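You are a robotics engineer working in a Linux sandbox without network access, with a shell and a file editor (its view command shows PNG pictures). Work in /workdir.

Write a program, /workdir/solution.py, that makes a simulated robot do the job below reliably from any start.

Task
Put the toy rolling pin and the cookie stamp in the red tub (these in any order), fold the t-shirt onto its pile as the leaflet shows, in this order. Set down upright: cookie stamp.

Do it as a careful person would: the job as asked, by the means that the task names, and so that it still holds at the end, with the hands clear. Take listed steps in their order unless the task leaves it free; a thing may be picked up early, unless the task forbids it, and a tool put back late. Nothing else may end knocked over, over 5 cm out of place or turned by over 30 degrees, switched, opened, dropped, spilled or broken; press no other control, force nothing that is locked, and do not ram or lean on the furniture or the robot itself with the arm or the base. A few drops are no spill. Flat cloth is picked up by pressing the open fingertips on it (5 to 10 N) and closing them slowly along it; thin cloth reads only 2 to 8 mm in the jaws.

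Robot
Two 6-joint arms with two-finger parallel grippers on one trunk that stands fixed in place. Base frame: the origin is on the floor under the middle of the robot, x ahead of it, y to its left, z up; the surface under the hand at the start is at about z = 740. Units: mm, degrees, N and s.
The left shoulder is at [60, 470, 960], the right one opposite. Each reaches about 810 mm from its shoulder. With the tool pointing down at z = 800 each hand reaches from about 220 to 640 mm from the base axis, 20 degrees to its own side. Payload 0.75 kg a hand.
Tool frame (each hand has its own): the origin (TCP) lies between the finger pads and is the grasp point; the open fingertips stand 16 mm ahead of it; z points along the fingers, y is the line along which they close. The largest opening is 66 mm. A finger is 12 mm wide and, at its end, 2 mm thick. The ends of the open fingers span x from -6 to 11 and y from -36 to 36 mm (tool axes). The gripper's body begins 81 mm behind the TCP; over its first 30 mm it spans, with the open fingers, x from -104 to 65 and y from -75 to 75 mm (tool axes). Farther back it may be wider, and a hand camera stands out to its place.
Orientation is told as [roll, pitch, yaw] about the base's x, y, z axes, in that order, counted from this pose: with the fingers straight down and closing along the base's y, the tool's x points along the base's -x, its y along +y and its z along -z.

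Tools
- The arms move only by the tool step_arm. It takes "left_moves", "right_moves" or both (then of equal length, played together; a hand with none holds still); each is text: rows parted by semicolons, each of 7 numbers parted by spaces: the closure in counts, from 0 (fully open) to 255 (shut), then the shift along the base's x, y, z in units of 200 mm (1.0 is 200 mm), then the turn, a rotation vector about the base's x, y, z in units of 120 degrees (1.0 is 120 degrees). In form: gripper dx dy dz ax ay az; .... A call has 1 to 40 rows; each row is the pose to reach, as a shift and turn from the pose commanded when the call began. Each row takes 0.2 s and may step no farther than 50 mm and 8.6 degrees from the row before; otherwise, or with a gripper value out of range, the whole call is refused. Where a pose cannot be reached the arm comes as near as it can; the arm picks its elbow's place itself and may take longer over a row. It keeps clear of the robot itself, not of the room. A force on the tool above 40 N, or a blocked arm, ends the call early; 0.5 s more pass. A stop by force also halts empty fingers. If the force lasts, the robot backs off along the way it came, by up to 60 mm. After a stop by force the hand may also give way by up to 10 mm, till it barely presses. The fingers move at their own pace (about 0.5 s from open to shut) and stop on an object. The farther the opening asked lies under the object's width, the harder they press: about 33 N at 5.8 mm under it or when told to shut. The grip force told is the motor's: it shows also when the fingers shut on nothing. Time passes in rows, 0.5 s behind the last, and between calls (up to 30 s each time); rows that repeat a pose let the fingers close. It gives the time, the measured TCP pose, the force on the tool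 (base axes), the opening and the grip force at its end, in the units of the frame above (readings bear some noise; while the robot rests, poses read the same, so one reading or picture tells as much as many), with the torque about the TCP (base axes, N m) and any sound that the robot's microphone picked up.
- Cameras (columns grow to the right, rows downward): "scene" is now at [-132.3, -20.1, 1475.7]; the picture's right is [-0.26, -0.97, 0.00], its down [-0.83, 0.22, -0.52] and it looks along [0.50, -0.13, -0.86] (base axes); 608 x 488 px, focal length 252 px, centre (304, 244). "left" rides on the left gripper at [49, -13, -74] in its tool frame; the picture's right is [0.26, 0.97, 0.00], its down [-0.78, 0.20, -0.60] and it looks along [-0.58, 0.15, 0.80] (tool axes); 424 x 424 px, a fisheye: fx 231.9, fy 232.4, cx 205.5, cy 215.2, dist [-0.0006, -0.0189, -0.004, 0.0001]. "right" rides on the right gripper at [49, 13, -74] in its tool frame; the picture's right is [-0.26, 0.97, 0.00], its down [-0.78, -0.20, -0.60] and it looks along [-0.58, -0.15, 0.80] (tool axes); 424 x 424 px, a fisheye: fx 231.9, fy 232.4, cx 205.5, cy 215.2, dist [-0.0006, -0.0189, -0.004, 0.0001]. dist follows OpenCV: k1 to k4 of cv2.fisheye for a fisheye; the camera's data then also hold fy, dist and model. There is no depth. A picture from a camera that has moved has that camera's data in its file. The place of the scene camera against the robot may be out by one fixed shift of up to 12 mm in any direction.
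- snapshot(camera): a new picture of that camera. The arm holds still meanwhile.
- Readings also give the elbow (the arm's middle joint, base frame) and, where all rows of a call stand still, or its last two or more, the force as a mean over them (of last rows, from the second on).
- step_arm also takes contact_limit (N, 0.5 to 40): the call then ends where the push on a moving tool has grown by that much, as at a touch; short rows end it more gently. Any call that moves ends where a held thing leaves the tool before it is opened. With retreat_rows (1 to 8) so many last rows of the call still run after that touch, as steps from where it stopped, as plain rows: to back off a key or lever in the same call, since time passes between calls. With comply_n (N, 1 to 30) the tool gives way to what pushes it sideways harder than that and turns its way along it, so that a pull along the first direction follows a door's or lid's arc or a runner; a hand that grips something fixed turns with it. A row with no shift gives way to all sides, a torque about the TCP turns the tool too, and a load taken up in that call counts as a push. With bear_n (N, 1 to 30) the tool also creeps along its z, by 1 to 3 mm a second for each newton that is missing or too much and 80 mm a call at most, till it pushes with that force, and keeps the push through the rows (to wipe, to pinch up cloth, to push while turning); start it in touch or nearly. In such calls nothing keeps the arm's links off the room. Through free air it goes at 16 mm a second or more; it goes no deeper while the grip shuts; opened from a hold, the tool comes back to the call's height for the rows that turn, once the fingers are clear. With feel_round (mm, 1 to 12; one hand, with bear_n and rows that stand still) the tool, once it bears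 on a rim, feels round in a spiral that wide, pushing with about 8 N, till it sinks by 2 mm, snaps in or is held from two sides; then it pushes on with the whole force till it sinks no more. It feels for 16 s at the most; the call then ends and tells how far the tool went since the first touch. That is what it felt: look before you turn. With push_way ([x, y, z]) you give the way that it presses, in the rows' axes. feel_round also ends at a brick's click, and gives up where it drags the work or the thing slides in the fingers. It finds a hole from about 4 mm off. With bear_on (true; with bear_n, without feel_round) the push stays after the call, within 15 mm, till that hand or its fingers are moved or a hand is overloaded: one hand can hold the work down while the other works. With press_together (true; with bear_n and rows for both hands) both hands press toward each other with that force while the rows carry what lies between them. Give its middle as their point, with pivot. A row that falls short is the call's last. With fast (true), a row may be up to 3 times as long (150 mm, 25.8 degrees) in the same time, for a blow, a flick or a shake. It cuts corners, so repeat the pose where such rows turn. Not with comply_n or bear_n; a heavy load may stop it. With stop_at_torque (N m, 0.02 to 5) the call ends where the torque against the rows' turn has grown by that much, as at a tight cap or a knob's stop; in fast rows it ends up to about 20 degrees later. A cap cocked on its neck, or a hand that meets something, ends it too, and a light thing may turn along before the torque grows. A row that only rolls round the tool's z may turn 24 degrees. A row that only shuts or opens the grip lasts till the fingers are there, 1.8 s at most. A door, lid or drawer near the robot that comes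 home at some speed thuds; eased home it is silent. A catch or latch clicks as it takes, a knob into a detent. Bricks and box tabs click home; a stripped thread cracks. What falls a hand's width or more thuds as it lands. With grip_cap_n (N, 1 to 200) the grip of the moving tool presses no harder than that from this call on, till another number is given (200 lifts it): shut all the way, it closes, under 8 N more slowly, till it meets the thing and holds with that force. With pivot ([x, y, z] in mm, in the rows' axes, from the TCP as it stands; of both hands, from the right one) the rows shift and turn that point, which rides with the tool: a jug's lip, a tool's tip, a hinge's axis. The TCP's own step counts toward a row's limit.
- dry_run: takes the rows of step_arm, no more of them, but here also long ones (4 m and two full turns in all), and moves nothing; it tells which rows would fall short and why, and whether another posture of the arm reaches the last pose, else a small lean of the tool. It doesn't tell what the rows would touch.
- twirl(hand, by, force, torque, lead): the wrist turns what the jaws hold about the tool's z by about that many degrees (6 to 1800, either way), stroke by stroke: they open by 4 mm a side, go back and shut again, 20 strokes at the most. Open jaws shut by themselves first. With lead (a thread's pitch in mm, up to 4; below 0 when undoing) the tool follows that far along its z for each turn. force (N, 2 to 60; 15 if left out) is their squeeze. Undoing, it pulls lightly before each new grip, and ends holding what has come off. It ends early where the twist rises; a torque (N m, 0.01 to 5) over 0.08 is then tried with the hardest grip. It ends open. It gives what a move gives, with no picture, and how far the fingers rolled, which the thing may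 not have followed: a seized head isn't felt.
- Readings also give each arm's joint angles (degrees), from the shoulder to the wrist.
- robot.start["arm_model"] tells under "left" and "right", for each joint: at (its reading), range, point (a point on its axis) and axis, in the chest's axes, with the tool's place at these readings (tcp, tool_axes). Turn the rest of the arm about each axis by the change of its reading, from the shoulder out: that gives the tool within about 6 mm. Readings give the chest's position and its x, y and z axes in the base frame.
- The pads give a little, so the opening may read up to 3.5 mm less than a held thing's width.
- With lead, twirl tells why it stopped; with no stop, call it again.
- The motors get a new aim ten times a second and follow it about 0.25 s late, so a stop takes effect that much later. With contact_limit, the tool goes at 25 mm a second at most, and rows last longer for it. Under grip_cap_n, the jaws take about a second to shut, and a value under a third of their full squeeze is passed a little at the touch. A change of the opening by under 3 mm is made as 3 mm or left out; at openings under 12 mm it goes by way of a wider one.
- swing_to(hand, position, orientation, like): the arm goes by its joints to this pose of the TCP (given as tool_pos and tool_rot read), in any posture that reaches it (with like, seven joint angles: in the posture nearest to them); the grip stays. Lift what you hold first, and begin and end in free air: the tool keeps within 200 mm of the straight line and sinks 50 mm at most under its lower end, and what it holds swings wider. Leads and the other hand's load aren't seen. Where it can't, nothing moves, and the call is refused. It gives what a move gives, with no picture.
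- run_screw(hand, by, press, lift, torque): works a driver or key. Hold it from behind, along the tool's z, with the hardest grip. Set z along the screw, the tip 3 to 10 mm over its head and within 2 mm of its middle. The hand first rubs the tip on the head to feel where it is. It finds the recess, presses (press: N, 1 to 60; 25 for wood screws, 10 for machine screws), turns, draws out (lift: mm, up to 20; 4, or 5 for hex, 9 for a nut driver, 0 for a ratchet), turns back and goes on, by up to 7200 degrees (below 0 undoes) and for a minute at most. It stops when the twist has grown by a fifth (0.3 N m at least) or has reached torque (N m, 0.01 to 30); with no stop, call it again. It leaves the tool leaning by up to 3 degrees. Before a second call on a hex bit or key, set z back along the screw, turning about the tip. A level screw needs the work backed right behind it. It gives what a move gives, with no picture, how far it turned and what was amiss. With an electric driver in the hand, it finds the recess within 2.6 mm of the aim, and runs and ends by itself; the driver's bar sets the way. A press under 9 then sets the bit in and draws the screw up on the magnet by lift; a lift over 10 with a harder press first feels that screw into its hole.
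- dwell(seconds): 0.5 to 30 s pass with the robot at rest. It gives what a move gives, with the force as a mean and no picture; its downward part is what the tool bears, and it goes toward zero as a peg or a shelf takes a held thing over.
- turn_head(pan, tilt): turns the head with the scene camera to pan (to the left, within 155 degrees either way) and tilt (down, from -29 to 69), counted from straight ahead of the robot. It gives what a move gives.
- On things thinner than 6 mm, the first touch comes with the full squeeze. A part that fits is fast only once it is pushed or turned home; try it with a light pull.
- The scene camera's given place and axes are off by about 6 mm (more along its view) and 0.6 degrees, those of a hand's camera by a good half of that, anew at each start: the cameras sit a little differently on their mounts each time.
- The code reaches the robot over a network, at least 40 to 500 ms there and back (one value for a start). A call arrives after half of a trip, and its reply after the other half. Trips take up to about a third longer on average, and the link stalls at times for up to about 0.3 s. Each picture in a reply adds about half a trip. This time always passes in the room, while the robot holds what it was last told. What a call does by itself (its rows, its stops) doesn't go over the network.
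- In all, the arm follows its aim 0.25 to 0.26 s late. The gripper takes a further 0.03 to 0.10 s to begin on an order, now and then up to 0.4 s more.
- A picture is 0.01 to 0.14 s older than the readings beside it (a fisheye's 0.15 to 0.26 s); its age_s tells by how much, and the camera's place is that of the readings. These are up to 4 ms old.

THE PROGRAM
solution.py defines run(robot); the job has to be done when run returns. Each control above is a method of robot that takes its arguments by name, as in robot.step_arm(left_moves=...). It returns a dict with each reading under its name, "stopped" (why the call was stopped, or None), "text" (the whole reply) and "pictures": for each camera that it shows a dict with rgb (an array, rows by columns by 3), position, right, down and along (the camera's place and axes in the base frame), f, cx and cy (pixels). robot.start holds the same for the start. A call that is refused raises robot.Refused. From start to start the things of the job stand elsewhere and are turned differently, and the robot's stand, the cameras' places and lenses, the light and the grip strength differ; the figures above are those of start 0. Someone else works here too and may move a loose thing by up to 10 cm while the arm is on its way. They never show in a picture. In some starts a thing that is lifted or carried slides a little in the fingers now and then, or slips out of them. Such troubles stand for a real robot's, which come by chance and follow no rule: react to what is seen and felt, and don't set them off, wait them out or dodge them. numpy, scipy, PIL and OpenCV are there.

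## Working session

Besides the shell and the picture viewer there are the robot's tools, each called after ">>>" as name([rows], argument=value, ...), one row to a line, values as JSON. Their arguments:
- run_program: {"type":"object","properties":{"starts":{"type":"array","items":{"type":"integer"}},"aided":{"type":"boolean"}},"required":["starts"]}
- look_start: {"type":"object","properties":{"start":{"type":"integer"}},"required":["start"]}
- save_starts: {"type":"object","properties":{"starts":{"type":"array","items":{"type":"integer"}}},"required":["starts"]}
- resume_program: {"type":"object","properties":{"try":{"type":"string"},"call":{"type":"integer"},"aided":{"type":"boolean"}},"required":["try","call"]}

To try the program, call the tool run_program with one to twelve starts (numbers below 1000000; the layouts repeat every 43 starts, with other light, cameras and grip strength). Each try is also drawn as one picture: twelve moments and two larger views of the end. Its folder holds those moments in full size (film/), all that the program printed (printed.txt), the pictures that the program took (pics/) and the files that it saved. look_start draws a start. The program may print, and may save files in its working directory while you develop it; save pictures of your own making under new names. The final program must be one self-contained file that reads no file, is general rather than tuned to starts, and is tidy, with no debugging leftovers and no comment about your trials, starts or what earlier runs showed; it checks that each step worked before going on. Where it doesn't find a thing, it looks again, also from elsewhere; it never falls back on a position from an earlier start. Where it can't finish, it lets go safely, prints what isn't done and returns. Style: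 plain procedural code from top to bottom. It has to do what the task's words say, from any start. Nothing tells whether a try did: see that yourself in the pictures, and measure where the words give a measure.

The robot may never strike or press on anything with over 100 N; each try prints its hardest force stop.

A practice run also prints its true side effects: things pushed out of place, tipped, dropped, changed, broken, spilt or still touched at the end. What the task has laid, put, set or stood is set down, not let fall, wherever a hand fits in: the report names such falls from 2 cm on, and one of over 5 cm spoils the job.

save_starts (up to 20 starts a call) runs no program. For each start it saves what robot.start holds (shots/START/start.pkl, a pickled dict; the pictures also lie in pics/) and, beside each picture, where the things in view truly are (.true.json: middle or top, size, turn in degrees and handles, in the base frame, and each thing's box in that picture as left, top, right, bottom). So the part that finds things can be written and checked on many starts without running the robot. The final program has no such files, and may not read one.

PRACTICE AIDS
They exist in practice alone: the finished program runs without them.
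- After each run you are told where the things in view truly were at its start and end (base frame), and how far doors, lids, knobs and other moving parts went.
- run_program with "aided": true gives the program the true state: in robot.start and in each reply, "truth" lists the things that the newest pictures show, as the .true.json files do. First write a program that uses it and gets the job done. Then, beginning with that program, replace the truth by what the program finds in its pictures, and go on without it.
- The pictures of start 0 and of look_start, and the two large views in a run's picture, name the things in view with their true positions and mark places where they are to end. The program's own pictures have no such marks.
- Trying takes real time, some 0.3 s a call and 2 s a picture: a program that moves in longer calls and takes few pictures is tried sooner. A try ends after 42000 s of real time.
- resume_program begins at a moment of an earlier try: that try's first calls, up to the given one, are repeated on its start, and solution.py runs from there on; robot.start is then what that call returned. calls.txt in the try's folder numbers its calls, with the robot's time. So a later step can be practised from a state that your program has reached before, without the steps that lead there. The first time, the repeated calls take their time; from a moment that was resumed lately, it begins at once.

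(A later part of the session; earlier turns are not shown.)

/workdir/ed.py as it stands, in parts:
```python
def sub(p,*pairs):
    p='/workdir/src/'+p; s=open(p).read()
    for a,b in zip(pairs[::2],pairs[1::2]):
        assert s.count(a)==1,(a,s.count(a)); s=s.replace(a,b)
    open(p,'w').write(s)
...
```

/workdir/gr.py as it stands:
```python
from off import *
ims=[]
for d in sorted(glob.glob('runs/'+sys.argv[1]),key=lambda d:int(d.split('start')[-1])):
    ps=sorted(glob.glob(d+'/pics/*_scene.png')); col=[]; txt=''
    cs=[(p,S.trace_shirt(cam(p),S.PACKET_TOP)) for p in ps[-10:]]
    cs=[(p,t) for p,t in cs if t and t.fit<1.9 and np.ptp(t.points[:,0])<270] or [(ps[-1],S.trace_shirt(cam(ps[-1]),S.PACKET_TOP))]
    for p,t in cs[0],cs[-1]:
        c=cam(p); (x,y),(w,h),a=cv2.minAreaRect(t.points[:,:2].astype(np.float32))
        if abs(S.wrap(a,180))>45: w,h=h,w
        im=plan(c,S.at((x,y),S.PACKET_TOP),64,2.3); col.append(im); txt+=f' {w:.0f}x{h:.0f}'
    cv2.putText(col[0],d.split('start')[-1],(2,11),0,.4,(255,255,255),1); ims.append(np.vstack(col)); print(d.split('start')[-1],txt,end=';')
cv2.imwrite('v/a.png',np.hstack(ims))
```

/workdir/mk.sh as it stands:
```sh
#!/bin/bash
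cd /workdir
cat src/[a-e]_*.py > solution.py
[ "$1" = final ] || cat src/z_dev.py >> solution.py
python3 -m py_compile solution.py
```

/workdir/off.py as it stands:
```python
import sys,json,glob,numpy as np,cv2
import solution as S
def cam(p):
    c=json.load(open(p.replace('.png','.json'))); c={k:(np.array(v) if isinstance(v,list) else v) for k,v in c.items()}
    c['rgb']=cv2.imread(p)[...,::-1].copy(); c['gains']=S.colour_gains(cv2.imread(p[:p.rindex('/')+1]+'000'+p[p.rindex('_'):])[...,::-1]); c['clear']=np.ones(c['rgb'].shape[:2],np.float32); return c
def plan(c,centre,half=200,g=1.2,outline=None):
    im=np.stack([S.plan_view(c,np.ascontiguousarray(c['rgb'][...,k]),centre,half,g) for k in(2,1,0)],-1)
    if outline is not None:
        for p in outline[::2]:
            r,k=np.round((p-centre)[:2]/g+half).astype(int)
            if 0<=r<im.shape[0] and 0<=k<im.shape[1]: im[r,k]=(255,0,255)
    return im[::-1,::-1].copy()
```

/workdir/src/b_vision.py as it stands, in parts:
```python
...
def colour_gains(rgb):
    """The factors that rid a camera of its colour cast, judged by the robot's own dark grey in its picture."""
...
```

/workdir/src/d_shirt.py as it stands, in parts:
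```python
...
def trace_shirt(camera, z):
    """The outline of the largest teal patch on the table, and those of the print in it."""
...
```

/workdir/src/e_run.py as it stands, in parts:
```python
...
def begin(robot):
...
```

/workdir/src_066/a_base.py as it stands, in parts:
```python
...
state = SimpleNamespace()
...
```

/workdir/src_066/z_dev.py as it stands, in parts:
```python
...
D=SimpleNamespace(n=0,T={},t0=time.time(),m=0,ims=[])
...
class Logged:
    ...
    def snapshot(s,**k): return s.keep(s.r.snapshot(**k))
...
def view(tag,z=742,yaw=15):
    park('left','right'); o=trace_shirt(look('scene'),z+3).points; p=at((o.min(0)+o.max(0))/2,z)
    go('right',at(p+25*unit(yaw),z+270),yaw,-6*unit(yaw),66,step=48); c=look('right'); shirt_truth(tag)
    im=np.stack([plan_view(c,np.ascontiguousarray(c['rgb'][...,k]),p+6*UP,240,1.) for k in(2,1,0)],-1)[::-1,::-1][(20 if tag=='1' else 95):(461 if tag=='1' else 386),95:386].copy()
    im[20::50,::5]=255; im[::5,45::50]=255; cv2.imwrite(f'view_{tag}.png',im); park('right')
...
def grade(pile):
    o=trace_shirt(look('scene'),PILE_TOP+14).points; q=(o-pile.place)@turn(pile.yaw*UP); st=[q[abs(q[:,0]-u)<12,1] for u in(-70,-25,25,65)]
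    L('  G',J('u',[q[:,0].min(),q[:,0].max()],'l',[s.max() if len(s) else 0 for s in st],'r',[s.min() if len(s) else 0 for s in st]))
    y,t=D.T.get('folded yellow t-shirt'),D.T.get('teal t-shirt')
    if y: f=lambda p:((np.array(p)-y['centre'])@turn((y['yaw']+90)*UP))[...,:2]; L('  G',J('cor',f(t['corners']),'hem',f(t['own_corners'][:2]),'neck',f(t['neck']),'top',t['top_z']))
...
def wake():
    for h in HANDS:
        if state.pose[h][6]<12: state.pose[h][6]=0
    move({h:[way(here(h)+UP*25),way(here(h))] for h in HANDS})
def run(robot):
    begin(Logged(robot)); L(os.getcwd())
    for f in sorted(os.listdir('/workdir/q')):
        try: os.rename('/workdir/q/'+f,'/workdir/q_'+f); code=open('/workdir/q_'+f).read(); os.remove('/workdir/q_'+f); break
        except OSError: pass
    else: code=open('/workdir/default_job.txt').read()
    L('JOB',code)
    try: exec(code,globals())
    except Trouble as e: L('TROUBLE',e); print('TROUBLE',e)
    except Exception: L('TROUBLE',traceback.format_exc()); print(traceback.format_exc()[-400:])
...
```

View /workdir/v/a.png

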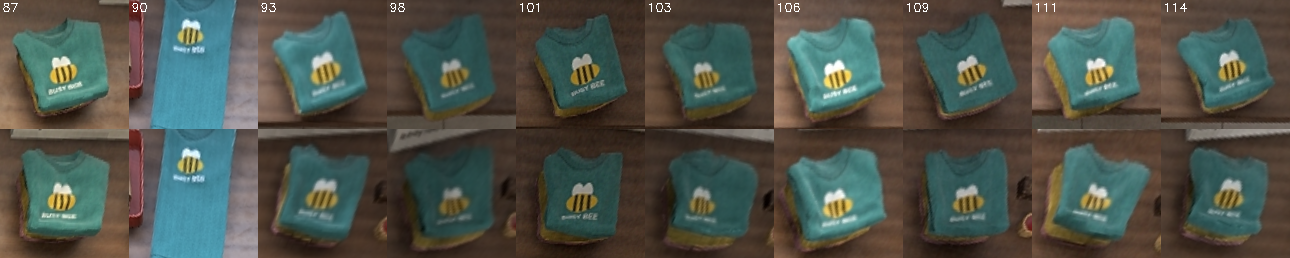

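>>> run_program(starts=[90,129,131,132,134,137,138,142,143,145,148,150])

```text
start 90: the program ran to its end; ended at 340 s after 147 calls; force stops 0; side effects: none; picture: runs/068_start90/film.png
truly, at the start (base frame, mm): toy rolling pin middle [311.0, 80.0, 756.0], turned -94.0 degrees; kid tub top [505.0, 110.0, 744.0], turned -90.0 degrees; cookie stamp middle [308.0, -57.0, 771.0], turned -105.0 degrees; teal t-shirt middle [505.0, -240.0, 742.0], its own corners (two of the hem, then the upper outer ends) [[287.0, -107.0, 742.0], [314.0, -407.0, 743.0], [626.0, -460.0, 743.0], [586.0, -1.0, 743.0]], the middle of its top edge [684.0, -224.0, 742.0], 100% lying open; red tub middle [505.0, 110.0, 762.0], turned -90.0 degrees
truly, at the end (base frame, mm): toy rolling pin middle [508.0, 101.0, 760.0], turned 8.0 degrees; kid tub top [495.0, 119.0, 744.0], turned -80.0 degrees; cookie stamp middle [492.0, 143.0, 775.0], turned -72.0 degrees; teal t-shirt middle [403.0, -607.0, 794.0], its own corners (two of the hem, then the upper outer ends) [[497.0, -580.0, 783.0], [484.0, -637.0, 791.0], [433.0, -629.0, 789.0], [427.0, -675.0, 801.0]], the middle of its top edge [501.0, -626.0, 784.0], 27% lying open; folded yellow t-shirt middle [404.0, -600.0, 770.0], turned -98.0 degrees; hexagon cake middle [345.0, 510.0, 758.0], turned -90.0 degrees; folded pink t-shirt middle [408.0, -605.0, 750.0], turned -99.0 degrees; hexagon cake middle [345.0, 600.0, 758.0], turned -90.0 degrees; birthday candle middle [474.0, 570.0, 775.0], turned -90.0 degrees; jam tart middle [365.0, -815.0, 750.0], turned -90.0 degrees; low wooden block middle [450.0, 620.0, 753.0], turned -90.0 degrees; chocolate brownie middle [455.0, -815.0, 751.0], turned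 -95.0 degrees; honey bun middle [365.0, -900.0, 752.0], turned -90.0 degrees; t-shirt leaflet middle [649.0, -698.0, 873.0], turned -91.0 degrees; cake square middle [455.0, -900.0, 752.0], turned -86.0 degrees
truly, parts that move: white pastry box inner wall turns from 90 (shut) to 0 (open) degrees: 0 at the start, 0 to 0 on the way, 0 at the end; white pastry box wall top turns from 90 (shut) to 0 (open) degrees: -0 at the start, -0 to -0 on the way, -0 at the end

start 129: the program ran to its end; ended at 290 s after 141 calls; force stops 0; side effects: none; picture: runs/068_start129/film.png
truly, at the start (base frame, mm): toy rolling pin middle [337.0, 117.0, 756.0], turned -70.0 degrees; kid tub top [505.0, 110.0, 744.0], turned -90.0 degrees; cookie stamp middle [446.0, -34.0, 771.0], turned -109.0 degrees; teal t-shirt middle [505.0, -239.0, 742.0], its own corners (two of the hem, then the upper outer ends) [[287.0, -107.0, 742.0], [314.0, -407.0, 743.0], [626.0, -460.0, 743.0], [586.0, -1.0, 743.0]], the middle of its top edge [684.0, -224.0, 742.0], 100% lying open; red tub middle [505.0, 110.0, 762.0], turned -90.0 degrees; folded yellow t-shirt middle [425.0, -575.0, 770.0], turned -74.0 degrees; folded pink t-shirt middle [429.0, -565.0, 750.0], turned -77.0 degrees
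truly, at the end (base frame, mm): toy rolling pin middle [500.0, 86.0, 760.0], turned 5.0 degrees; kid tub top [505.0, 102.0, 744.0], turned -89.0 degrees; cookie stamp middle [446.0, 121.0, 775.0], turned -99.0 degrees; teal t-shirt middle [409.0, -574.0, 797.0], its own corners (two of the hem, then the upper outer ends) [[481.0, -563.0, 806.0], [477.0, -591.0, 795.0], [451.0, -587.0, 796.0], [484.0, -576.0, 805.0]], the middle of its top edge [492.0, -542.0, 783.0], 28% lying open; hexagon cake middle [345.0, 510.0, 758.0], turned -90.0 degrees; folded yellow t-shirt middle [425.0, -575.0, 770.0], turned -75.0 degrees; folded pink t-shirt middle [430.0, -573.0, 750.0], turned -76.0 degrees; hexagon cake middle [345.0, 600.0, 758.0], turned -90.0 degrees; birthday candle middle [474.0, 570.0, 775.0], turned -90.0 degrees; jam tart middle [365.0, -815.0, 750.0], turned -90.0 degrees; low wooden block middle [450.0, 620.0, 753.0], turned -90.0 degrees; chocolate brownie middle [455.0, -815.0, 751.0], turned -95.0 degrees; honey bun middle [365.0, -900.0, 752.0], turned -90.0 degrees; cake square middle [455.0, -900.0, 752.0], turned -86.0 degrees
truly, parts that move: white pastry box inner wall turns from 90 (shut) to 0 (open) degrees: 0 at the start, 0 to 0 on the way, 0 at the end; white pastry box wall top turns from 90 (shut) to 0 (open) degrees: -0 at the start, -0 to -0 on the way, -0 at the end

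start 131: the program ran to its end; ended at 292 s after 122 calls; force stops 0; side effects: none; picture: runs/068_start131/film.png
truly, at the start (base frame, mm): toy rolling pin middle [322.0, 210.0, 756.0], turned -102.0 degrees; kid tub top [505.0, 210.0, 744.0], turned -90.0 degrees; cookie stamp middle [468.0, 77.0, 771.0], turned -90.0 degrees; teal t-shirt middle [505.0, -140.0, 742.0], its own corners (two of the hem, then the upper outer ends) [[287.0, -7.0, 742.0], [314.0, -307.0, 743.0], [626.0, -360.0, 743.0], [586.0, 99.0, 743.0]], the middle of its top edge [684.0, -124.0, 742.0], 100% lying open; red tub middle [505.0, 210.0, 762.0], turned -90.0 degrees
truly, at the end (base frame, mm): toy rolling pin middle [505.0, 196.0, 760.0], turned 4.0 degrees; kid tub top [505.0, 209.0, 744.0], turned -90.0 degrees; cookie stamp middle [440.0, 230.0, 775.0], turned -79.0 degrees; teal t-shirt middle [411.0, -447.0, 795.0], its own corners (two of the hem, then the upper outer ends) [[500.0, -412.0, 794.0], [500.0, -504.0, 789.0], [446.0, -455.0, 786.0], [457.0, -488.0, 807.0]], the middle of its top edge [502.0, -431.0, 788.0], 27% lying open; jam tart middle [365.0, -715.0, 750.0], turned -90.0 degrees; chocolate brownie middle [455.0, -715.0, 751.0], turned -95.0 degrees; hexagon cake middle [345.0, 610.0, 758.0], turned -90.0 degrees; honey bun middle [365.0, -800.0, 752.0], turned -90.0 degrees; folded yellow t-shirt middle [423.0, -449.0, 770.0], turned -86.0 degrees; folded pink t-shirt middle [430.0, -450.0, 750.0], turned -86.0 degrees; cake square middle [455.0, -800.0, 752.0], turned -86.0 degrees; hexagon cake middle [345.0, 700.0, 758.0], turned -90.0 degrees; red tub middle [505.0, 209.0, 762.0], turned -90.0 degrees; white pastry box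 inner wall middle [440.0, -902.0, 741.0], turned to 0.0 degrees (shut 90.0, open 0.0); birthday candle middle [474.0, 720.0, 775.0], turned -90.0 degrees; low wooden block middle [450.0, 720.0, 753.0], turned -90.0 degrees
truly, parts that move: white pastry box inner wall turns from 90 (shut) to 0 (open) degrees: 0 at the start, 0 to 0 on the way, 0 at the end; white pastry box right front ear turns from 90 (shut) to 0 (open) degrees: -0 at the start, -0 to -0 on the way, -0 at the end; white pastry box wall top turns from 90 (shut) to 0 (open) degrees: -0 at the start, -0 to -0 on the way, -0 at the end; white pastry box front wall turns from 90 (shut) to 0 (open) degrees: -0 at the start, -0 to -0 on the way, -0 at the end

start 132: the program ran to its end; ended at 314 s after 130 calls; force stops 0; side effects: none; picture: runs/068_start132/film.png
truly, at the start (base frame, mm): toy rolling pin middle [371.0, 156.0, 756.0], turned 79.0 degrees; kid tub top [555.0, 160.0, 744.0], turned -90.0 degrees; cookie stamp middle [440.0, -7.0, 771.0], turned -114.0 degrees; teal t-shirt middle [555.0, -190.0, 742.0], its own corners (two of the hem, then the upper outer ends) [[337.0, -57.0, 742.0], [364.0, -357.0, 743.0], [676.0, -410.0, 743.0], [636.0, 49.0, 743.0]], the middle of its top edge [734.0, -174.0, 742.0], 100% lying open; red tub middle [555.0, 160.0, 762.0], turned -90.0 degrees; hexagon cake middle [395.0, 560.0, 758.0], turned -90.0 degrees
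truly, at the end (base frame, mm): toy rolling pin middle [559.0, 121.0, 760.0], turned -174.0 degrees; kid tub top [556.0, 151.0, 744.0], turned -90.0 degrees; cookie stamp middle [491.0, 162.0, 775.0], turned -97.0 degrees; teal t-shirt middle [462.0, -505.0, 797.0], its own corners (two of the hem, then the upper outer ends) [[521.0, -495.0, 795.0], [533.0, -567.0, 785.0], [498.0, -457.0, 794.0], [509.0, -556.0, 810.0]], the middle of its top edge [554.0, -517.0, 786.0], 26% lying open; hexagon cake middle [395.0, 560.0, 758.0], turned -90.0 degrees; jam tart middle [415.0, -765.0, 750.0], turned -90.0 degrees; folded yellow t-shirt middle [474.0, -508.0, 770.0], turned -96.0 degrees; folded pink t-shirt middle [479.0, -513.0, 750.0], turned -96.0 degrees; hexagon cake middle [395.0, 650.0, 758.0], turned -90.0 degrees; chocolate brownie middle [505.0, -765.0, 751.0], turned -95.0 degrees; honey bun middle [415.0, -850.0, 752.0], turned -90.0 degrees; cake square middle [505.0, -850.0, 752.0], turned -86.0 degrees; low wooden block middle [500.0, 670.0, 753.0], turned -90.0 degrees
truly, parts that move: white pastry box inner wall turns from 90 (shut) to 0 (open) degrees: 0 at the start, 0 to 0 on the way, 0 at the end; white pastry box front wall turns from 90 (shut) to 0 (open) degrees: -0 at the start, -0 to -0 on the way, -0 at the end

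start 134: the program ran to its end; ended at 376 s after 173 calls; force stops 0; side effects: none; picture: runs/068_start134/film.png
truly, at the start (base frame, mm): toy rolling pin middle [355.0, 86.0, 756.0], turned -82.0 degrees; kid tub top [555.0, 160.0, 744.0], turned -90.0 degrees; cookie stamp middle [492.0, 11.0, 771.0], turned -60.0 degrees; teal t-shirt middle [555.0, -190.0, 742.0], its own corners (two of the hem, then the upper outer ends) [[337.0, -57.0, 742.0], [364.0, -357.0, 743.0], [676.0, -410.0, 743.0], [636.0, 49.0, 743.0]], the middle of its top edge [734.0, -174.0, 742.0], 100% lying open; red tub middle [555.0, 160.0, 762.0], turned -90.0 degrees; folded yellow t-shirt middle [491.0, -555.0, 770.0], turned -83.0 degrees; folded pink t-shirt middle [496.0, -546.0, 750.0], turned -85.0 degrees
truly, at the end (base frame, mm): toy rolling pin middle [559.0, 147.0, 760.0], turned 4.0 degrees; kid tub top [555.0, 160.0, 744.0], turned -90.0 degrees; cookie stamp middle [493.0, 179.0, 775.0], turned -46.0 degrees; teal t-shirt middle [486.0, -562.0, 794.0], its own corners (two of the hem, then the upper outer ends) [[563.0, -516.0, 787.0], [551.0, -640.0, 790.0], [552.0, -625.0, 790.0], [541.0, -568.0, 786.0]], the middle of its top edge [581.0, -523.0, 780.0], 32% lying open; hexagon cake middle [395.0, 560.0, 758.0], turned -90.0 degrees; folded yellow t-shirt middle [485.0, -555.0, 770.0], turned -80.0 degrees; jam tart middle [415.0, -765.0, 750.0], turned -90.0 degrees; folded pink t-shirt middle [490.0, -554.0, 750.0], turned -79.0 degrees; hexagon cake middle [395.0, 650.0, 758.0], turned -90.0 degrees; chocolate brownie middle [505.0, -765.0, 751.0], turned -95.0 degrees; honey bun middle [415.0, -850.0, 752.0], turned -90.0 degrees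; birthday candle middle [524.0, 620.0, 775.0], turned -90.0 degrees; cake square middle [505.0, -850.0, 752.0], turned -86.0 degrees; low wooden block middle [500.0, 670.0, 753.0], turned -90.0 degrees
truly, parts that move: white pastry box inner wall turns from 90 (shut) to 0 (open) degrees: 0 at the start, 0 to 0 on the way, 0 at the end; white pastry box front wall turns from 90 (shut) to 0 (open) degrees: -0 at the start, -0 to -0 on the way, -0 at the end

start 137: the program ran to its end; ended at 298 s after 131 calls; force stops 0; side effects: none; picture: runs/068_start137/film.png
truly, at the start (base frame, mm): toy rolling pin middle [320.0, 84.0, 756.0], turned -79.0 degrees; kid tub top [505.0, 210.0, 744.0], turned -90.0 degrees; cookie stamp middle [463.0, 95.0, 771.0], turned -94.0 degrees; teal t-shirt middle [505.0, -140.0, 742.0], its own corners (two of the hem, then the upper outer ends) [[287.0, -7.0, 742.0], [314.0, -307.0, 743.0], [626.0, -360.0, 743.0], [586.0, 99.0, 743.0]], the middle of its top edge [684.0, -124.0, 742.0], 100% lying open; red tub middle [505.0, 210.0, 762.0], turned -90.0 degrees
truly, at the end (base frame, mm): toy rolling pin middle [508.0, 187.0, 760.0], turned 4.0 degrees; kid tub top [505.0, 202.0, 744.0], turned -89.0 degrees; cookie stamp middle [439.0, 215.0, 775.0], turned -83.0 degrees; teal t-shirt middle [444.0, -540.0, 796.0], its own corners (two of the hem, then the upper outer ends) [[518.0, -515.0, 793.0], [530.0, -596.0, 787.0], [486.0, -551.0, 788.0], [490.0, -590.0, 807.0]], the middle of its top edge [536.0, -545.0, 783.0], 26% lying open; jam tart middle [365.0, -715.0, 750.0], turned -90.0 degrees; folded yellow t-shirt middle [458.0, -542.0, 770.0], turned -96.0 degrees; hexagon cake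 middle [345.0, 610.0, 758.0], turned -90.0 degrees; folded pink t-shirt middle [463.0, -547.0, 750.0], turned -96.0 degrees; chocolate brownie middle [455.0, -715.0, 751.0], turned -95.0 degrees; honey bun middle [365.0, -800.0, 752.0], turned -90.0 degrees; cake square middle [455.0, -800.0, 752.0], turned -86.0 degrees; hexagon cake middle [345.0, 700.0, 758.0], turned -90.0 degrees; red tub middle [505.0, 202.0, 762.0], turned -89.0 degrees; white pastry box inner wall middle [440.0, -902.0, 741.0], turned to 0.0 degrees (shut 90.0, open 0.0); low wooden block middle [450.0, 720.0, 753.0], turned -90.0 degrees; white pastry box right front ear middle [334.0, -956.0, 741.0], turned to -0.0 degrees (shut 90.0, open 0.0)
truly, parts that move: white pastry box inner wall turns from 90 (shut) to 0 (open) degrees: 0 at the start, 0 to 0 on the way, 0 at the end; white pastry box right front ear turns from 90 (shut) to 0 (open) degrees: -0 at the start, -0 to -0 on the way, -0 at the end; white pastry box wall top turns from 90 (shut) to 0 (open) degrees: -0 at the start, -0 to -0 on the way, -0 at the end; white pastry box front wall turns from 90 (shut) to 0 (open) degrees: -0 at the start, -0 to -0 on the way, -0 at the end

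start 138: the program ran to its end; ended at 235 s after 120 calls; force stops 0; side effects: none; picture: runs/068_start138/film.png
truly, at the start (base frame, mm): toy rolling pin middle [283.0, 204.0, 756.0], turned -87.0 degrees; kid tub top [455.0, 260.0, 744.0], turned -90.0 degrees; cookie stamp middle [396.0, 107.0, 771.0], turned -99.0 degrees; teal t-shirt middle [455.0, -90.0, 742.0], its own corners (two of the hem, then the upper outer ends) [[237.0, 43.0, 742.0], [264.0, -257.0, 743.0], [576.0, -310.0, 743.0], [536.0, 149.0, 743.0]], the middle of its top edge [634.0, -74.0, 742.0], 100% lying open; red tub middle [455.0, 260.0, 762.0], turned -90.0 degrees; hexagon cake middle [295.0, 660.0, 758.0], turned -90.0 degrees
truly, at the end (base frame, mm): toy rolling pin middle [458.0, 242.0, 760.0], turned 4.0 degrees; kid tub top [456.0, 257.0, 744.0], turned -90.0 degrees; cookie stamp middle [390.0, 275.0, 775.0], turned -82.0 degrees; teal t-shirt middle [364.0, -418.0, 798.0], its own corners (two of the hem, then the upper outer ends) [[453.0, -413.0, 782.0], [429.0, -436.0, 789.0], [410.0, -426.0, 802.0], [408.0, -476.0, 801.0]], the middle of its top edge [453.0, -424.0, 783.0], 26% lying open; jam tart middle [315.0, -665.0, 750.0], turned -90.0 degrees; chocolate brownie middle [405.0, -665.0, 751.0], turned -95.0 degrees; honey bun middle [315.0, -750.0, 752.0], turned -90.0 degrees; cake square middle [405.0, -750.0, 752.0], turned -86.0 degrees; folded yellow t-shirt middle [373.0, -413.0, 770.0], turned -99.0 degrees; folded pink t-shirt middle [376.0, -418.0, 750.0], turned -99.0 degrees; hexagon cake middle [295.0, 660.0, 758.0], turned -90.0 degrees; red tub middle [456.0, 257.0, 762.0], turned -90.0 degrees; white pastry box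 inner wall middle [390.0, -852.0, 741.0], turned to 0.0 degrees (shut 90.0, open 0.0); t-shirt leaflet middle [629.0, -558.0, 873.0], turned -89.0 degrees; white pastry box wall top middle [390.0, -879.0, 741.0], turned to -0.0 degrees (shut 90.0, open 0.0); birthday candle middle [424.0, 720.0, 775.0], turned -90.0 degrees
truly, parts that move: white pastry box inner wall turns from 90 (shut) to 0 (open) degrees: 0 at the start, 0 to 0 on the way, 0 at the end; white pastry box wall top turns from 90 (shut) to 0 (open) degrees: -0 at the start, -0 to -0 on the way, -0 at the end; white pastry box right front ear turns from 90 (shut) to 0 (open) degrees: -0 at the start, -0 to -0 on the way, -0 at the end; white pastry box front wall turns from 90 (shut) to 0 (open) degrees: -0 at the start, -0 to -0 on the way, -0 at the end; white pastry box left front ear turns from 90 (shut) to 0 (open) degrees: -0 at the start, -0 to -0 on the way, -0 at the end

start 142: the program ran to its end; ended at 332 s after 158 calls; force stops 0; side effects: none; picture: runs/068_start142/film.png
truly, at the start (base frame, mm): toy rolling pin middle [327.0, 151.0, 756.0], turned 67.0 degrees; kid tub top [505.0, 110.0, 744.0], turned -90.0 degrees; cookie stamp middle [442.0, -51.0, 771.0], turned -58.0 degrees; teal t-shirt middle [505.0, -240.0, 742.0], its own corners (two of the hem, then the upper outer ends) [[287.0, -107.0, 742.0], [314.0, -407.0, 743.0], [626.0, -460.0, 743.0], [586.0, -1.0, 743.0]], the middle of its top edge [684.0, -224.0, 742.0], 100% lying open; red tub middle [505.0, 110.0, 762.0], turned -90.0 degrees
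truly, at the end (base frame, mm): toy rolling pin middle [505.0, 93.0, 760.0], turned -177.0 degrees; kid tub top [505.0, 106.0, 744.0], turned -90.0 degrees; cookie stamp middle [437.0, 121.0, 775.0], turned -46.0 degrees; teal t-shirt middle [404.0, -585.0, 795.0], its own corners (two of the hem, then the upper outer ends) [[472.0, -576.0, 785.0], [503.0, -623.0, 786.0], [431.0, -563.0, 807.0], [450.0, -625.0, 803.0]], the middle of its top edge [498.0, -571.0, 791.0], 27% lying open; folded yellow t-shirt middle [404.0, -583.0, 770.0], turned -90.0 degrees; hexagon cake middle [345.0, 510.0, 758.0], turned -90.0 degrees; folded pink t-shirt middle [410.0, -588.0, 750.0], turned -90.0 degrees; hexagon cake middle [345.0, 600.0, 758.0], turned -90.0 degrees; birthday candle middle [474.0, 570.0, 775.0], turned -90.0 degrees; jam tart middle [365.0, -815.0, 750.0], turned -90.0 degrees; low wooden block middle [450.0, 620.0, 753.0], turned -90.0 degrees; chocolate brownie middle [455.0, -815.0, 751.0], turned -95.0 degrees; honey bun middle [365.0, -900.0, 752.0], turned -90.0 degrees; cake square middle [455.0, -900.0, 752.0], turned -86.0 degrees; t-shirt leaflet middle [683.0, -751.0, 873.0], turned -82.0 degrees
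truly, parts that move: white pastry box inner wall turns from 90 (shut) to 0 (open) degrees: 0 at the start, 0 to 0 on the way, 0 at the end; white pastry box wall top turns from 90 (shut) to 0 (open) degrees: -0 at the start, -0 to -0 on the way, -0 at the end

start 143: the program ran to its end; ended at 343 s after 159 calls; force stops 0; side effects: none; picture: runs/068_start143/film.png
truly, at the start (base frame, mm): toy rolling pin middle [357.0, 68.0, 756.0], turned -94.0 degrees; kid tub top [555.0, 160.0, 744.0], turned -90.0 degrees; cookie stamp middle [478.0, 38.0, 771.0], turned -86.0 degrees; teal t-shirt middle [555.0, -189.0, 742.0], its own corners (two of the hem, then the upper outer ends) [[337.0, -57.0, 742.0], [364.0, -357.0, 743.0], [676.0, -410.0, 743.0], [635.0, 49.0, 743.0]], the middle of its top edge [734.0, -174.0, 742.0], 100% lying open; red tub middle [555.0, 160.0, 762.0], turned -90.0 degrees
truly, at the end (base frame, mm): toy rolling pin middle [560.0, 146.0, 760.0], turned 5.0 degrees; kid tub top [556.0, 156.0, 744.0], turned -90.0 degrees; cookie stamp middle [492.0, 171.0, 775.0], turned -74.0 degrees; teal t-shirt middle [471.0, -575.0, 794.0], its own corners (two of the hem, then the upper outer ends) [[544.0, -531.0, 784.0], [555.0, -639.0, 786.0], [512.0, -599.0, 788.0], [543.0, -584.0, 785.0]], the middle of its top edge [573.0, -564.0, 782.0], 29% lying open; hexagon cake middle [395.0, 560.0, 758.0], turned -90.0 degrees; folded yellow t-shirt middle [481.0, -580.0, 770.0], turned -83.0 degrees; jam tart middle [415.0, -765.0, 750.0], turned -90.0 degrees; folded pink t-shirt middle [487.0, -578.0, 750.0], turned -81.0 degrees; hexagon cake middle [395.0, 650.0, 758.0], turned -90.0 degrees; chocolate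 brownie middle [505.0, -765.0, 751.0], turned -95.0 degrees; honey bun middle [415.0, -850.0, 752.0], turned -90.0 degrees; low wooden block middle [500.0, 670.0, 753.0], turned -90.0 degrees; cake square middle [505.0, -850.0, 752.0], turned -86.0 degrees
truly, parts that move: white pastry box inner wall turns from 90 (shut) to 0 (open) degrees: 0 at the start, 0 to 0 on the way, 0 at the end; white pastry box front wall turns from 90 (shut) to 0 (open) degrees: -0 at the start, -0 to -0 on the way, -0 at the end; white pastry box right front ear turns from 90 (shut) to 0 (open) degrees: -0 at the start, -0 to -0 on the way, -0 at the end

start 145: the program ran to its end; ended at 299 s after 150 calls; force stops 0; side effects: none; picture: runs/068_start145/film.png
truly, at the start (base frame, mm): toy rolling pin middle [282.0, 118.0, 756.0], turned -81.0 degrees; kid tub top [455.0, 160.0, 744.0], turned -90.0 degrees; cookie stamp middle [383.0, 33.0, 771.0], turned -99.0 degrees; teal t-shirt middle [455.0, -190.0, 742.0], its own corners (two of the hem, then the upper outer ends) [[237.0, -57.0, 742.0], [264.0, -357.0, 743.0], [576.0, -410.0, 743.0], [536.0, 49.0, 743.0]], the middle of its top edge [634.0, -174.0, 742.0], 100% lying open; red tub middle [455.0, 160.0, 762.0], turned -90.0 degrees
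truly, at the end (base frame, mm): toy rolling pin middle [444.0, 143.0, 760.0], turned 6.0 degrees; kid tub top [455.0, 157.0, 744.0], turned -90.0 degrees; cookie stamp middle [395.0, 177.0, 775.0], turned -87.0 degrees; teal t-shirt middle [382.0, -546.0, 794.0], its own corners (two of the hem, then the upper outer ends) [[459.0, -569.0, 785.0], [427.0, -630.0, 793.0], [421.0, -564.0, 790.0], [425.0, -597.0, 791.0]], the middle of its top edge [463.0, -576.0, 786.0], 28% lying open; folded yellow t-shirt middle [384.0, -544.0, 770.0], turned -118.0 degrees; hexagon cake middle [295.0, 560.0, 758.0], turned -90.0 degrees; folded pink t-shirt middle [383.0, -551.0, 750.0], turned -119.0 degrees; jam tart middle [315.0, -765.0, 750.0], turned -90.0 degrees; chocolate brownie middle [405.0, -765.0, 751.0], turned -95.0 degrees; honey bun middle [315.0, -850.0, 752.0], turned -90.0 degrees; cake square middle [405.0, -850.0, 752.0], turned -86.0 degrees; t-shirt leaflet middle [647.0, -669.0, 873.0], turned -84.0 degrees; red tub middle [455.0, 157.0, 762.0], turned -90.0 degrees; white pastry box inner wall middle [390.0, -952.0, 741.0], turned to 0.0 degrees (shut 90.0, open 0.0); white pastry box wall top middle [390.0, -979.0, 741.0], turned to -0.0 degrees (shut 90.0, open 0.0)
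truly, parts that move: white pastry box inner wall turns from 90 (shut) to 0 (open) degrees: 0 at the start, 0 to 0 on the way, 0 at the end; white pastry box wall top turns from 90 (shut) to 0 (open) degrees: -0 at the start, -0 to -0 on the way, -0 at the end; white pastry box front wall turns from 90 (shut) to 0 (open) degrees: -0 at the start, -0 to -0 on the way, -0 at the end

start 148: the program ran to its end; ended at 325 s after 151 calls; force stops 0; side effects: none; picture: runs/068_start148/film.png
truly, at the start (base frame, mm): toy rolling pin middle [284.0, 159.0, 756.0], turned -68.0 degrees; kid tub top [455.0, 160.0, 744.0], turned -90.0 degrees; cookie stamp middle [306.0, -7.0, 771.0], turned -73.0 degrees; teal t-shirt middle [455.0, -190.0, 742.0], its own corners (two of the hem, then the upper outer ends) [[237.0, -57.0, 742.0], [264.0, -357.0, 743.0], [576.0, -410.0, 743.0], [536.0, 49.0, 743.0]], the middle of its top edge [634.0, -174.0, 742.0], 100% lying open; red tub middle [455.0, 160.0, 762.0], turned -90.0 degrees
truly, at the end (base frame, mm): toy rolling pin middle [460.0, 146.0, 760.0], turned 5.0 degrees; kid tub top [456.0, 157.0, 744.0], turned -90.0 degrees; cookie stamp middle [393.0, 172.0, 775.0], turned -53.0 degrees; teal t-shirt middle [366.0, -553.0, 797.0], its own corners (two of the hem, then the upper outer ends) [[449.0, -518.0, 783.0], [441.0, -594.0, 786.0], [388.0, -540.0, 786.0], [426.0, -597.0, 808.0]], the middle of its top edge [468.0, -563.0, 783.0], 27% lying open; folded yellow t-shirt middle [378.0, -554.0, 770.0], turned -85.0 degrees; folded pink t-shirt middle [380.0, -554.0, 750.0], turned -85.0 degrees; hexagon cake middle [295.0, 560.0, 758.0], turned -90.0 degrees; jam tart middle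 [315.0, -765.0, 750.0], turned -90.0 degrees; chocolate brownie middle [405.0, -765.0, 751.0], turned -95.0 degrees; birthday candle middle [424.0, 620.0, 775.0], turned -90.0 degrees; hexagon cake middle [295.0, 650.0, 758.0], turned -90.0 degrees; honey bun middle [315.0, -850.0, 752.0], turned -90.0 degrees; birthday candle middle [424.0, 670.0, 775.0], turned -90.0 degrees; cake square middle [405.0, -850.0, 752.0], turned -86.0 degrees; low wooden block middle [400.0, 670.0, 753.0], turned -90.0 degrees; t-shirt leaflet middle [668.0, -669.0, 873.0], turned -89.0 degrees
truly, parts that move: white pastry box inner wall turns from 90 (shut) to 0 (open) degrees: 0 at the start, 0 to 0 on the way, 0 at the end; white pastry box wall top turns from 90 (shut) to 0 (open) degrees: -0 at the start, -0 to -0 on the way, -0 at the end

start 150: the program ran to its end; ended at 350 s after 154 calls; force stops 0; side effects: none; picture: runs/068_start150/film.png
truly, at the start (base frame, mm): toy rolling pin middle [382.0, 135.0, 756.0], turned -76.0 degrees; kid tub top [555.0, 110.0, 744.0], turned -90.0 degrees; cookie stamp middle [438.0, 3.0, 771.0], turned -82.0 degrees; teal t-shirt middle [555.0, -240.0, 742.0], its own corners (two of the hem, then the upper outer ends) [[337.0, -107.0, 742.0], [364.0, -407.0, 743.0], [676.0, -460.0, 743.0], [636.0, -1.0, 743.0]], the middle of its top edge [734.0, -224.0, 742.0], 100% lying open; red tub middle [555.0, 110.0, 762.0], turned -90.0 degrees
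truly, at the end (base frame, mm): toy rolling pin middle [559.0, 96.0, 760.0], turned 6.0 degrees; kid tub top [556.0, 106.0, 744.0], turned -89.0 degrees; cookie stamp middle [490.0, 119.0, 775.0], turned -68.0 degrees; teal t-shirt middle [499.0, -581.0, 794.0], its own corners (two of the hem, then the upper outer ends) [[583.0, -577.0, 784.0], [561.0, -659.0, 787.0], [531.0, -572.0, 791.0], [533.0, -638.0, 799.0]], the middle of its top edge [591.0, -614.0, 782.0], 29% lying open; hexagon cake middle [395.0, 510.0, 758.0], turned -90.0 degrees; hexagon cake middle [395.0, 600.0, 758.0], turned -90.0 degrees; folded yellow t-shirt middle [501.0, -587.0, 770.0], turned -108.0 degrees; folded pink t-shirt middle [502.0, -591.0, 750.0], turned -108.0 degrees; jam tart middle [415.0, -815.0, 750.0], turned -90.0 degrees; low wooden block middle [500.0, 620.0, 753.0], turned -90.0 degrees; chocolate brownie middle [505.0, -815.0, 751.0], turned -95.0 degrees; honey bun middle [415.0, -900.0, 752.0], turned -90.0 degrees; cake square middle [505.0, -900.0, 752.0], turned -86.0 degrees
truly, parts that move: white pastry box inner wall turns from 90 (shut) to 0 (open) degrees: 0 at the start, 0 to 0 on the way, 0 at the end; white pastry box wall top turns from 90 (shut) to 0 (open) degrees: -0 at the start, -0 to -0 on the way, -0 at the end; white pastry box front wall turns from 90 (shut) to 0 (open) degrees: -0 at the start, -0 to -0 on the way, -0 at the end
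```

```bash
cd /workdir && cp -r src src_068 && sed -i 's/,64,2.3)/,55,2.6)/' gr.py && python3 gr.py '068_*'; echo; cat runs/068_*/printed.txt
```

```text
90  198x172 202x176;129  206x182 207x188;131  200x184 202x186;132  203x170 214x172;134  196x220 195x227;137  193x184 198x184;138  184x183 187x183;142  189x186 193x193;143  194x199 195x207;145  194x196 197x192;148  209x171 209x181;150  188x182 194x181;
```

View /workdir/v/a.png

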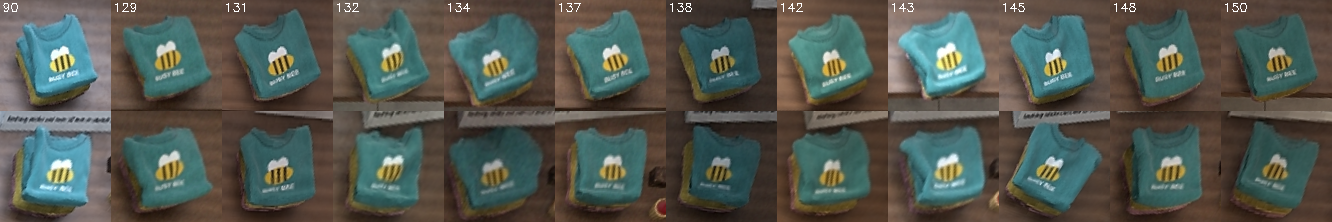

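```bash
cd /workdir && cat > seq.py <<'E'
from off import *
d=glob.glob('runs/'+sys.argv[1])[0]; ims=[]
for p in sorted(glob.glob(d+'/pics/*_scene.png')):
    c=cam(p); t=S.trace_shirt(c,S.CLOTH+10)
    if t and 1.6<t.fit<3.6 and np.ptp(t.points[:,0])>250:
        o=t.points; m=(o.min(0)+o.max(0))/2; im=plan(c,m,100,2.2)[:,35:166].copy(); cv2.putText(im,p.split('/')[-1][:3],(2,11),0,.4,(255,255,255),1); ims.append(im)
        print(p.split('/')[-1][:3],[int(np.ptp(o[abs(o[:,0]-x)<4,1])) for x in np.linspace(o[:,0].min()+40,o[:,0].max()-50,7)])
f=cv2.imread(d+'/film.png')[600:,760:1160]
cv2.imwrite(sys.argv[2],np.hstack(ims[:8]+[cv2.resize(f,(201,201),interpolation=cv2.INTER_AREA)]))
E
python3 seq.py 068_start134 v/b.png; python3 seq.py 068_start132 v/c.png; python3 -c "
import cv2,numpy as np;a,b=cv2.imread('v/b.png'),cv2.imread('v/c.png');w=max(a.shape[1],b.shape[1]);cv2.imwrite('v/a.png',np.vstack([np.pad(x,((0,0),(0,w-x.shape[1]),(0,0))) for x in(a,b)]))"
```

```text
086 [148, 151, 162, 160, 156, 150, 142]
089 [159, 166, 171, 174, 171, 168, 163]
090 [159, 166, 169, 174, 171, 166, 165]
100 [159, 165, 169, 172, 172, 166, 163]
109 [159, 165, 171, 174, 171, 168, 163]
118 [157, 166, 169, 174, 172, 168, 163]
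127 [159, 166, 169, 174, 171, 166, 163]
135 [157, 166, 169, 174, 171, 166, 165]
143 [159, 166, 169, 172, 171, 168, 165]
151 [157, 165, 171, 174, 171, 168, 165]
152 [157, 165, 169, 172, 172, 166, 165]
084 [150, 145, 157, 157, 154, 147, 141]
087 [153, 166, 165, 165, 159, 151, 148]
088 [151, 166, 165, 165, 159, 151, 148]
095 [153, 166, 165, 163, 159, 151, 148]
102 [153, 166, 165, 163, 159, 151, 148]
110 [153, 166, 165, 165, 159, 151, 148]
118 [153, 166, 165, 165, 159, 151, 148]
119 [153, 166, 165, 165, 159, 151, 148]
```

View /workdir/v/a.png

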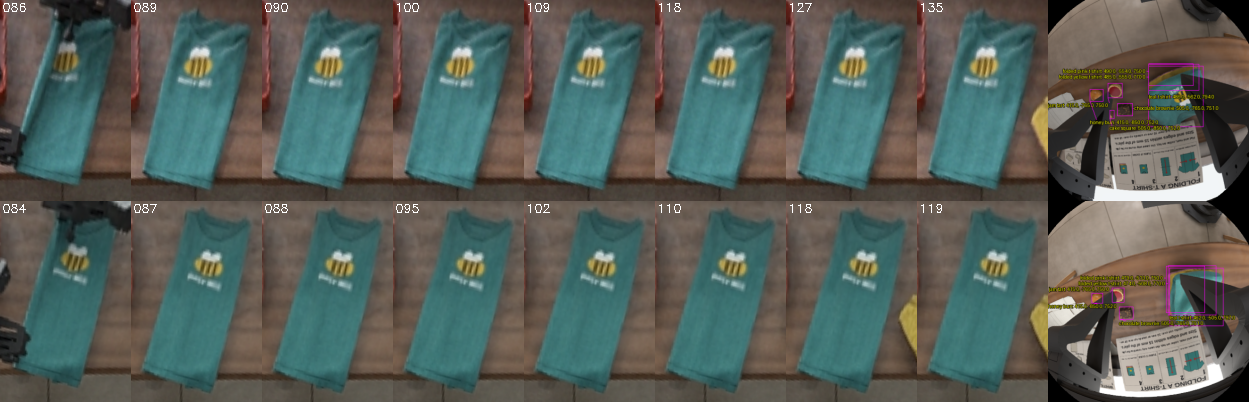

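```bash
cd /workdir && ./mk.sh && cat > q/a <<'E'
wake(); view('4',795); y=D.T['folded yellow t-shirt']; grade(SimpleNamespace(place=np.array(y['centre']),yaw=y['yaw']+90)); L(D.T['teal t-shirt'])
E
grep -c . runs/068_start134/calls.txt; python3 - <<'E'
import glob
L=open('/workdir/runs/068_start134/calls.txt').read().split('\n'); ps=sorted(glob.glob('/workdir/runs/068_start134/pics/*.png'))[3:]
sn=[l for l in L if 'snapshot' in l]
for l,p in list(zip(sn,ps))[-14:]: print(l,p.split('/')[-1],end='; ')
E
```

```text
173
98 204.3 s snapshot 118_scene.png; 106 222.2 s snapshot 127_scene.png; 113 238.8 s snapshot 135_scene.png; 120 255.1 s snapshot 143_scene.png; 127 271.5 s snapshot 151_scene.png; 128 272.1 s snapshot 152_scene.png; 130 276.6 s snapshot 154_left.png; 131 277.1 s snapshot 155_right.png; 137 293.5 s snapshot 162_scene.png; 145 312.1 s snapshot 171_scene.png; 152 328.6 s snapshot 178_scene.png; 159 344.7 s snapshot 185_scene.png; 166 360.1 s snapshot 192_scene.png; 173 375.7 s snapshot 199_scene.png; 
```

>>> resume_program(try="068_start134", call=173, aided=true)

```text
start 134: the program ran to its end; ended at 382 s after 5 calls; force stops 0; side effects: none; picture: runs/069_start134/film.png
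truly, at the start (base frame, mm): toy rolling pin middle [355.0, 86.0, 756.0], turned -82.0 degrees; kid tub top [555.0, 160.0, 744.0], turned -90.0 degrees; cookie stamp middle [492.0, 11.0, 771.0], turned -60.0 degrees; teal t-shirt middle [555.0, -190.0, 742.0], its own corners (two of the hem, then the upper outer ends) [[337.0, -57.0, 742.0], [364.0, -357.0, 743.0], [676.0, -410.0, 743.0], [636.0, 49.0, 743.0]], the middle of its top edge [734.0, -174.0, 742.0], 100% lying open; red tub middle [555.0, 160.0, 762.0], turned -90.0 degrees; folded yellow t-shirt middle [491.0, -555.0, 770.0], turned -83.0 degrees; folded pink t-shirt middle [496.0, -546.0, 750.0], turned -85.0 degrees
truly, at the end (base frame, mm): toy rolling pin middle [559.0, 147.0, 760.0], turned 4.0 degrees; kid tub top [555.0, 160.0, 744.0], turned -90.0 degrees; cookie stamp middle [493.0, 179.0, 775.0], turned -46.0 degrees; teal t-shirt middle [486.0, -562.0, 794.0], its own corners (two of the hem, then the upper outer ends) [[563.0, -516.0, 787.0], [551.0, -640.0, 790.0], [552.0, -625.0, 790.0], [541.0, -568.0, 786.0]], the middle of its top edge [581.0, -523.0, 780.0], 32% lying open; hexagon cake middle [395.0, 560.0, 758.0], turned -90.0 degrees; folded yellow t-shirt middle [485.0, -555.0, 770.0], turned -80.0 degrees; hexagon cake middle [395.0, 650.0, 758.0], turned -90.0 degrees; folded pink t-shirt middle [490.0, -554.0, 750.0], turned -79.0 degrees; t-shirt leaflet middle [748.0, -701.0, 873.0], turned -89.0 degrees; low wooden block middle [500.0, 670.0, 753.0], turned -90.0 degrees; chocolate brownie middle [505.0, -765.0, 751.0], turned -95.0 degrees; jam tart middle [415.0, -765.0, 750.0], turned -90.0 degrees; red tub middle [555.0, 160.0, 762.0], turned -90.0 degrees
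truly, parts that move: white pastry box inner wall turns from 90 (shut) to 0 (open) degrees: 0 at the start, 0 to 0 on the way, 0 at the end; white pastry box wall top turns from 90 (shut) to 0 (open) degrees: -0 at the start, -0 to -0 on the way, -0 at the end; white pastry box front wall turns from 90 (shut) to 0 (open) degrees: -0 at the start, -0 to -0 on the way, -0 at the end
aw,-6*unit(yaw),66,step=48); c=look('right'); shirt_truth(tag)
                                                                        ~~~~^^^^^^^^^
  File "solution.py", line 381, in look
    camera = {**state.robot.snapshot(camera=name)["pictures"][name], "gains": state.gains[name]}
                                                                              ~~~~~~~~~~~^^^^^^
KeyError: 'right'
```

```bash
cd /workdir && ls q/ && python3 - <<'E'
from ed import *
sub('z_dev.py',"""    begin(Logged(robot)); L(os.getcwd())
""","""    begin(Logged(robot)); L(os.getcwd())
    for n in 'scene','left','right':
        if n not in state.gains: state.gains[n]=colour_gains(robot.snapshot(camera=n)['pictures'][n]['rgb'])
""")
E
./mk.sh && cat > q/a <<'E'
wake(); view('4',795); y=D.T['folded yellow t-shirt']; grade(SimpleNamespace(place=np.array(y['centre']),yaw=y['yaw']+90)); L(D.T['teal t-shirt']); L(y)
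E
ls q
```

```text
a
```

>>> resume_program(try="068_start134", call=173, aided=true)

```text
start 134: the program ran to its end; ended at 385 s after 9 calls; force stops 0; side effects: none; picture: runs/070_start134/film.png
truly, at the start (base frame, mm): toy rolling pin middle [355.0, 86.0, 756.0], turned -82.0 degrees; kid tub top [555.0, 160.0, 744.0], turned -90.0 degrees; cookie stamp middle [492.0, 11.0, 771.0], turned -60.0 degrees; teal t-shirt middle [555.0, -190.0, 742.0], its own corners (two of the hem, then the upper outer ends) [[337.0, -57.0, 742.0], [364.0, -357.0, 743.0], [676.0, -410.0, 743.0], [636.0, 49.0, 743.0]], the middle of its top edge [734.0, -174.0, 742.0], 100% lying open; red tub middle [555.0, 160.0, 762.0], turned -90.0 degrees; folded yellow t-shirt middle [491.0, -555.0, 770.0], turned -83.0 degrees; folded pink t-shirt middle [496.0, -546.0, 750.0], turned -85.0 degrees
truly, at the end (base frame, mm): toy rolling pin middle [559.0, 147.0, 760.0], turned 4.0 degrees; kid tub top [555.0, 160.0, 744.0], turned -90.0 degrees; cookie stamp middle [493.0, 179.0, 775.0], turned -46.0 degrees; teal t-shirt middle [486.0, -562.0, 794.0], its own corners (two of the hem, then the upper outer ends) [[563.0, -516.0, 787.0], [551.0, -640.0, 790.0], [552.0, -625.0, 790.0], [541.0, -568.0, 786.0]], the middle of its top edge [581.0, -523.0, 780.0], 32% lying open; hexagon cake middle [395.0, 560.0, 758.0], turned -90.0 degrees; folded yellow t-shirt middle [485.0, -555.0, 770.0], turned -80.0 degrees; jam tart middle [415.0, -765.0, 750.0], turned -90.0 degrees; folded pink t-shirt middle [490.0, -554.0, 750.0], turned -79.0 degrees; hexagon cake middle [395.0, 650.0, 758.0], turned -90.0 degrees; chocolate brownie middle [505.0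, -765.0, 751.0], turned -95.0 degrees; honey bun middle [415.0, -850.0, 752.0], turned -90.0 degrees; low wooden block middle [500.0, 670.0, 753.0], turned -90.0 degrees; cake square middle [505.0, -850.0, 752.0], turned -86.0 degrees; red tub middle [555.0, 160.0, 762.0], turned -90.0 degrees
```

```bash
cd /workdir && grep -vE '^#' runs/070_start134/log.txt | cut -c1-900; python3 - <<'E'
from off import *
ims=[cv2.imread('runs/070_start134/view_4.png')]
for n in '154_left','155_right':
    c=cam(f'runs/068_start134/pics/{n}.png'); ims.append(cv2.resize(c['rgb'][::-1,::-1,::-1],(291,291),interpolation=cv2.INTER_AREA))
c=cam('runs/068_start134/pics/162_scene.png'); o=S.trace_shirt(c,795).points; ims.append(plan(c,(o.min(0)+o.max(0))/2,145,1.))
cv2.imwrite('v/a.png',np.hstack(ims))
E
```

```text
/workdir/runs/070_start134
JOB wake(); view('4',795); y=D.T['folded yellow t-shirt']; grade(SimpleNamespace(place=np.array(y['centre']),yaw=y['yaw']+90)); L(D.T['teal t-shirt']); L(y)

  T 4 5 top 817 cor [[381,-499,795],[418,-649,809],[575,-662,769],[552,-445,788]] own [[563,-516,787],[551,-640,790],[552,-625,790],[541,-568,786]] nec [581,-523,780]
  G u [-97,106] l [90,95,109,113] r [-95,-111,-121,-102]
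  G cor [[-93,73],[-82,-81],[70,-121],[85,97]] hem [[84,25],[50,-95]] neck [100,15] top 817
{'name': 'teal t-shirt', 'centre': [486.0, -562.0, 794.0], 'corners': [[381.0, -499.0, 795.0], [418.0, -649.0, 809.0], [575.0, -662.0, 769.0], [552.0, -445.0, 788.0]], 'top_z': 817.0, 'own_corners': [[563.0, -516.0, 787.0], [551.0, -640.0, 790.0], [552.0, -625.0, 790.0], [541.0, -568.0, 786.0]], 'lies_open': 0.32, 'neck': [581.0, -523.0, 780.0]}
{'name': 'folded yellow t-shirt', 'centre': [485.0, -555.0, 770.0], 'size': [180.0, 199.0, 20.0], 'yaw': -80.0, 'tilt': 0, 'foot_top_z': [760.0, 781.0]}
```

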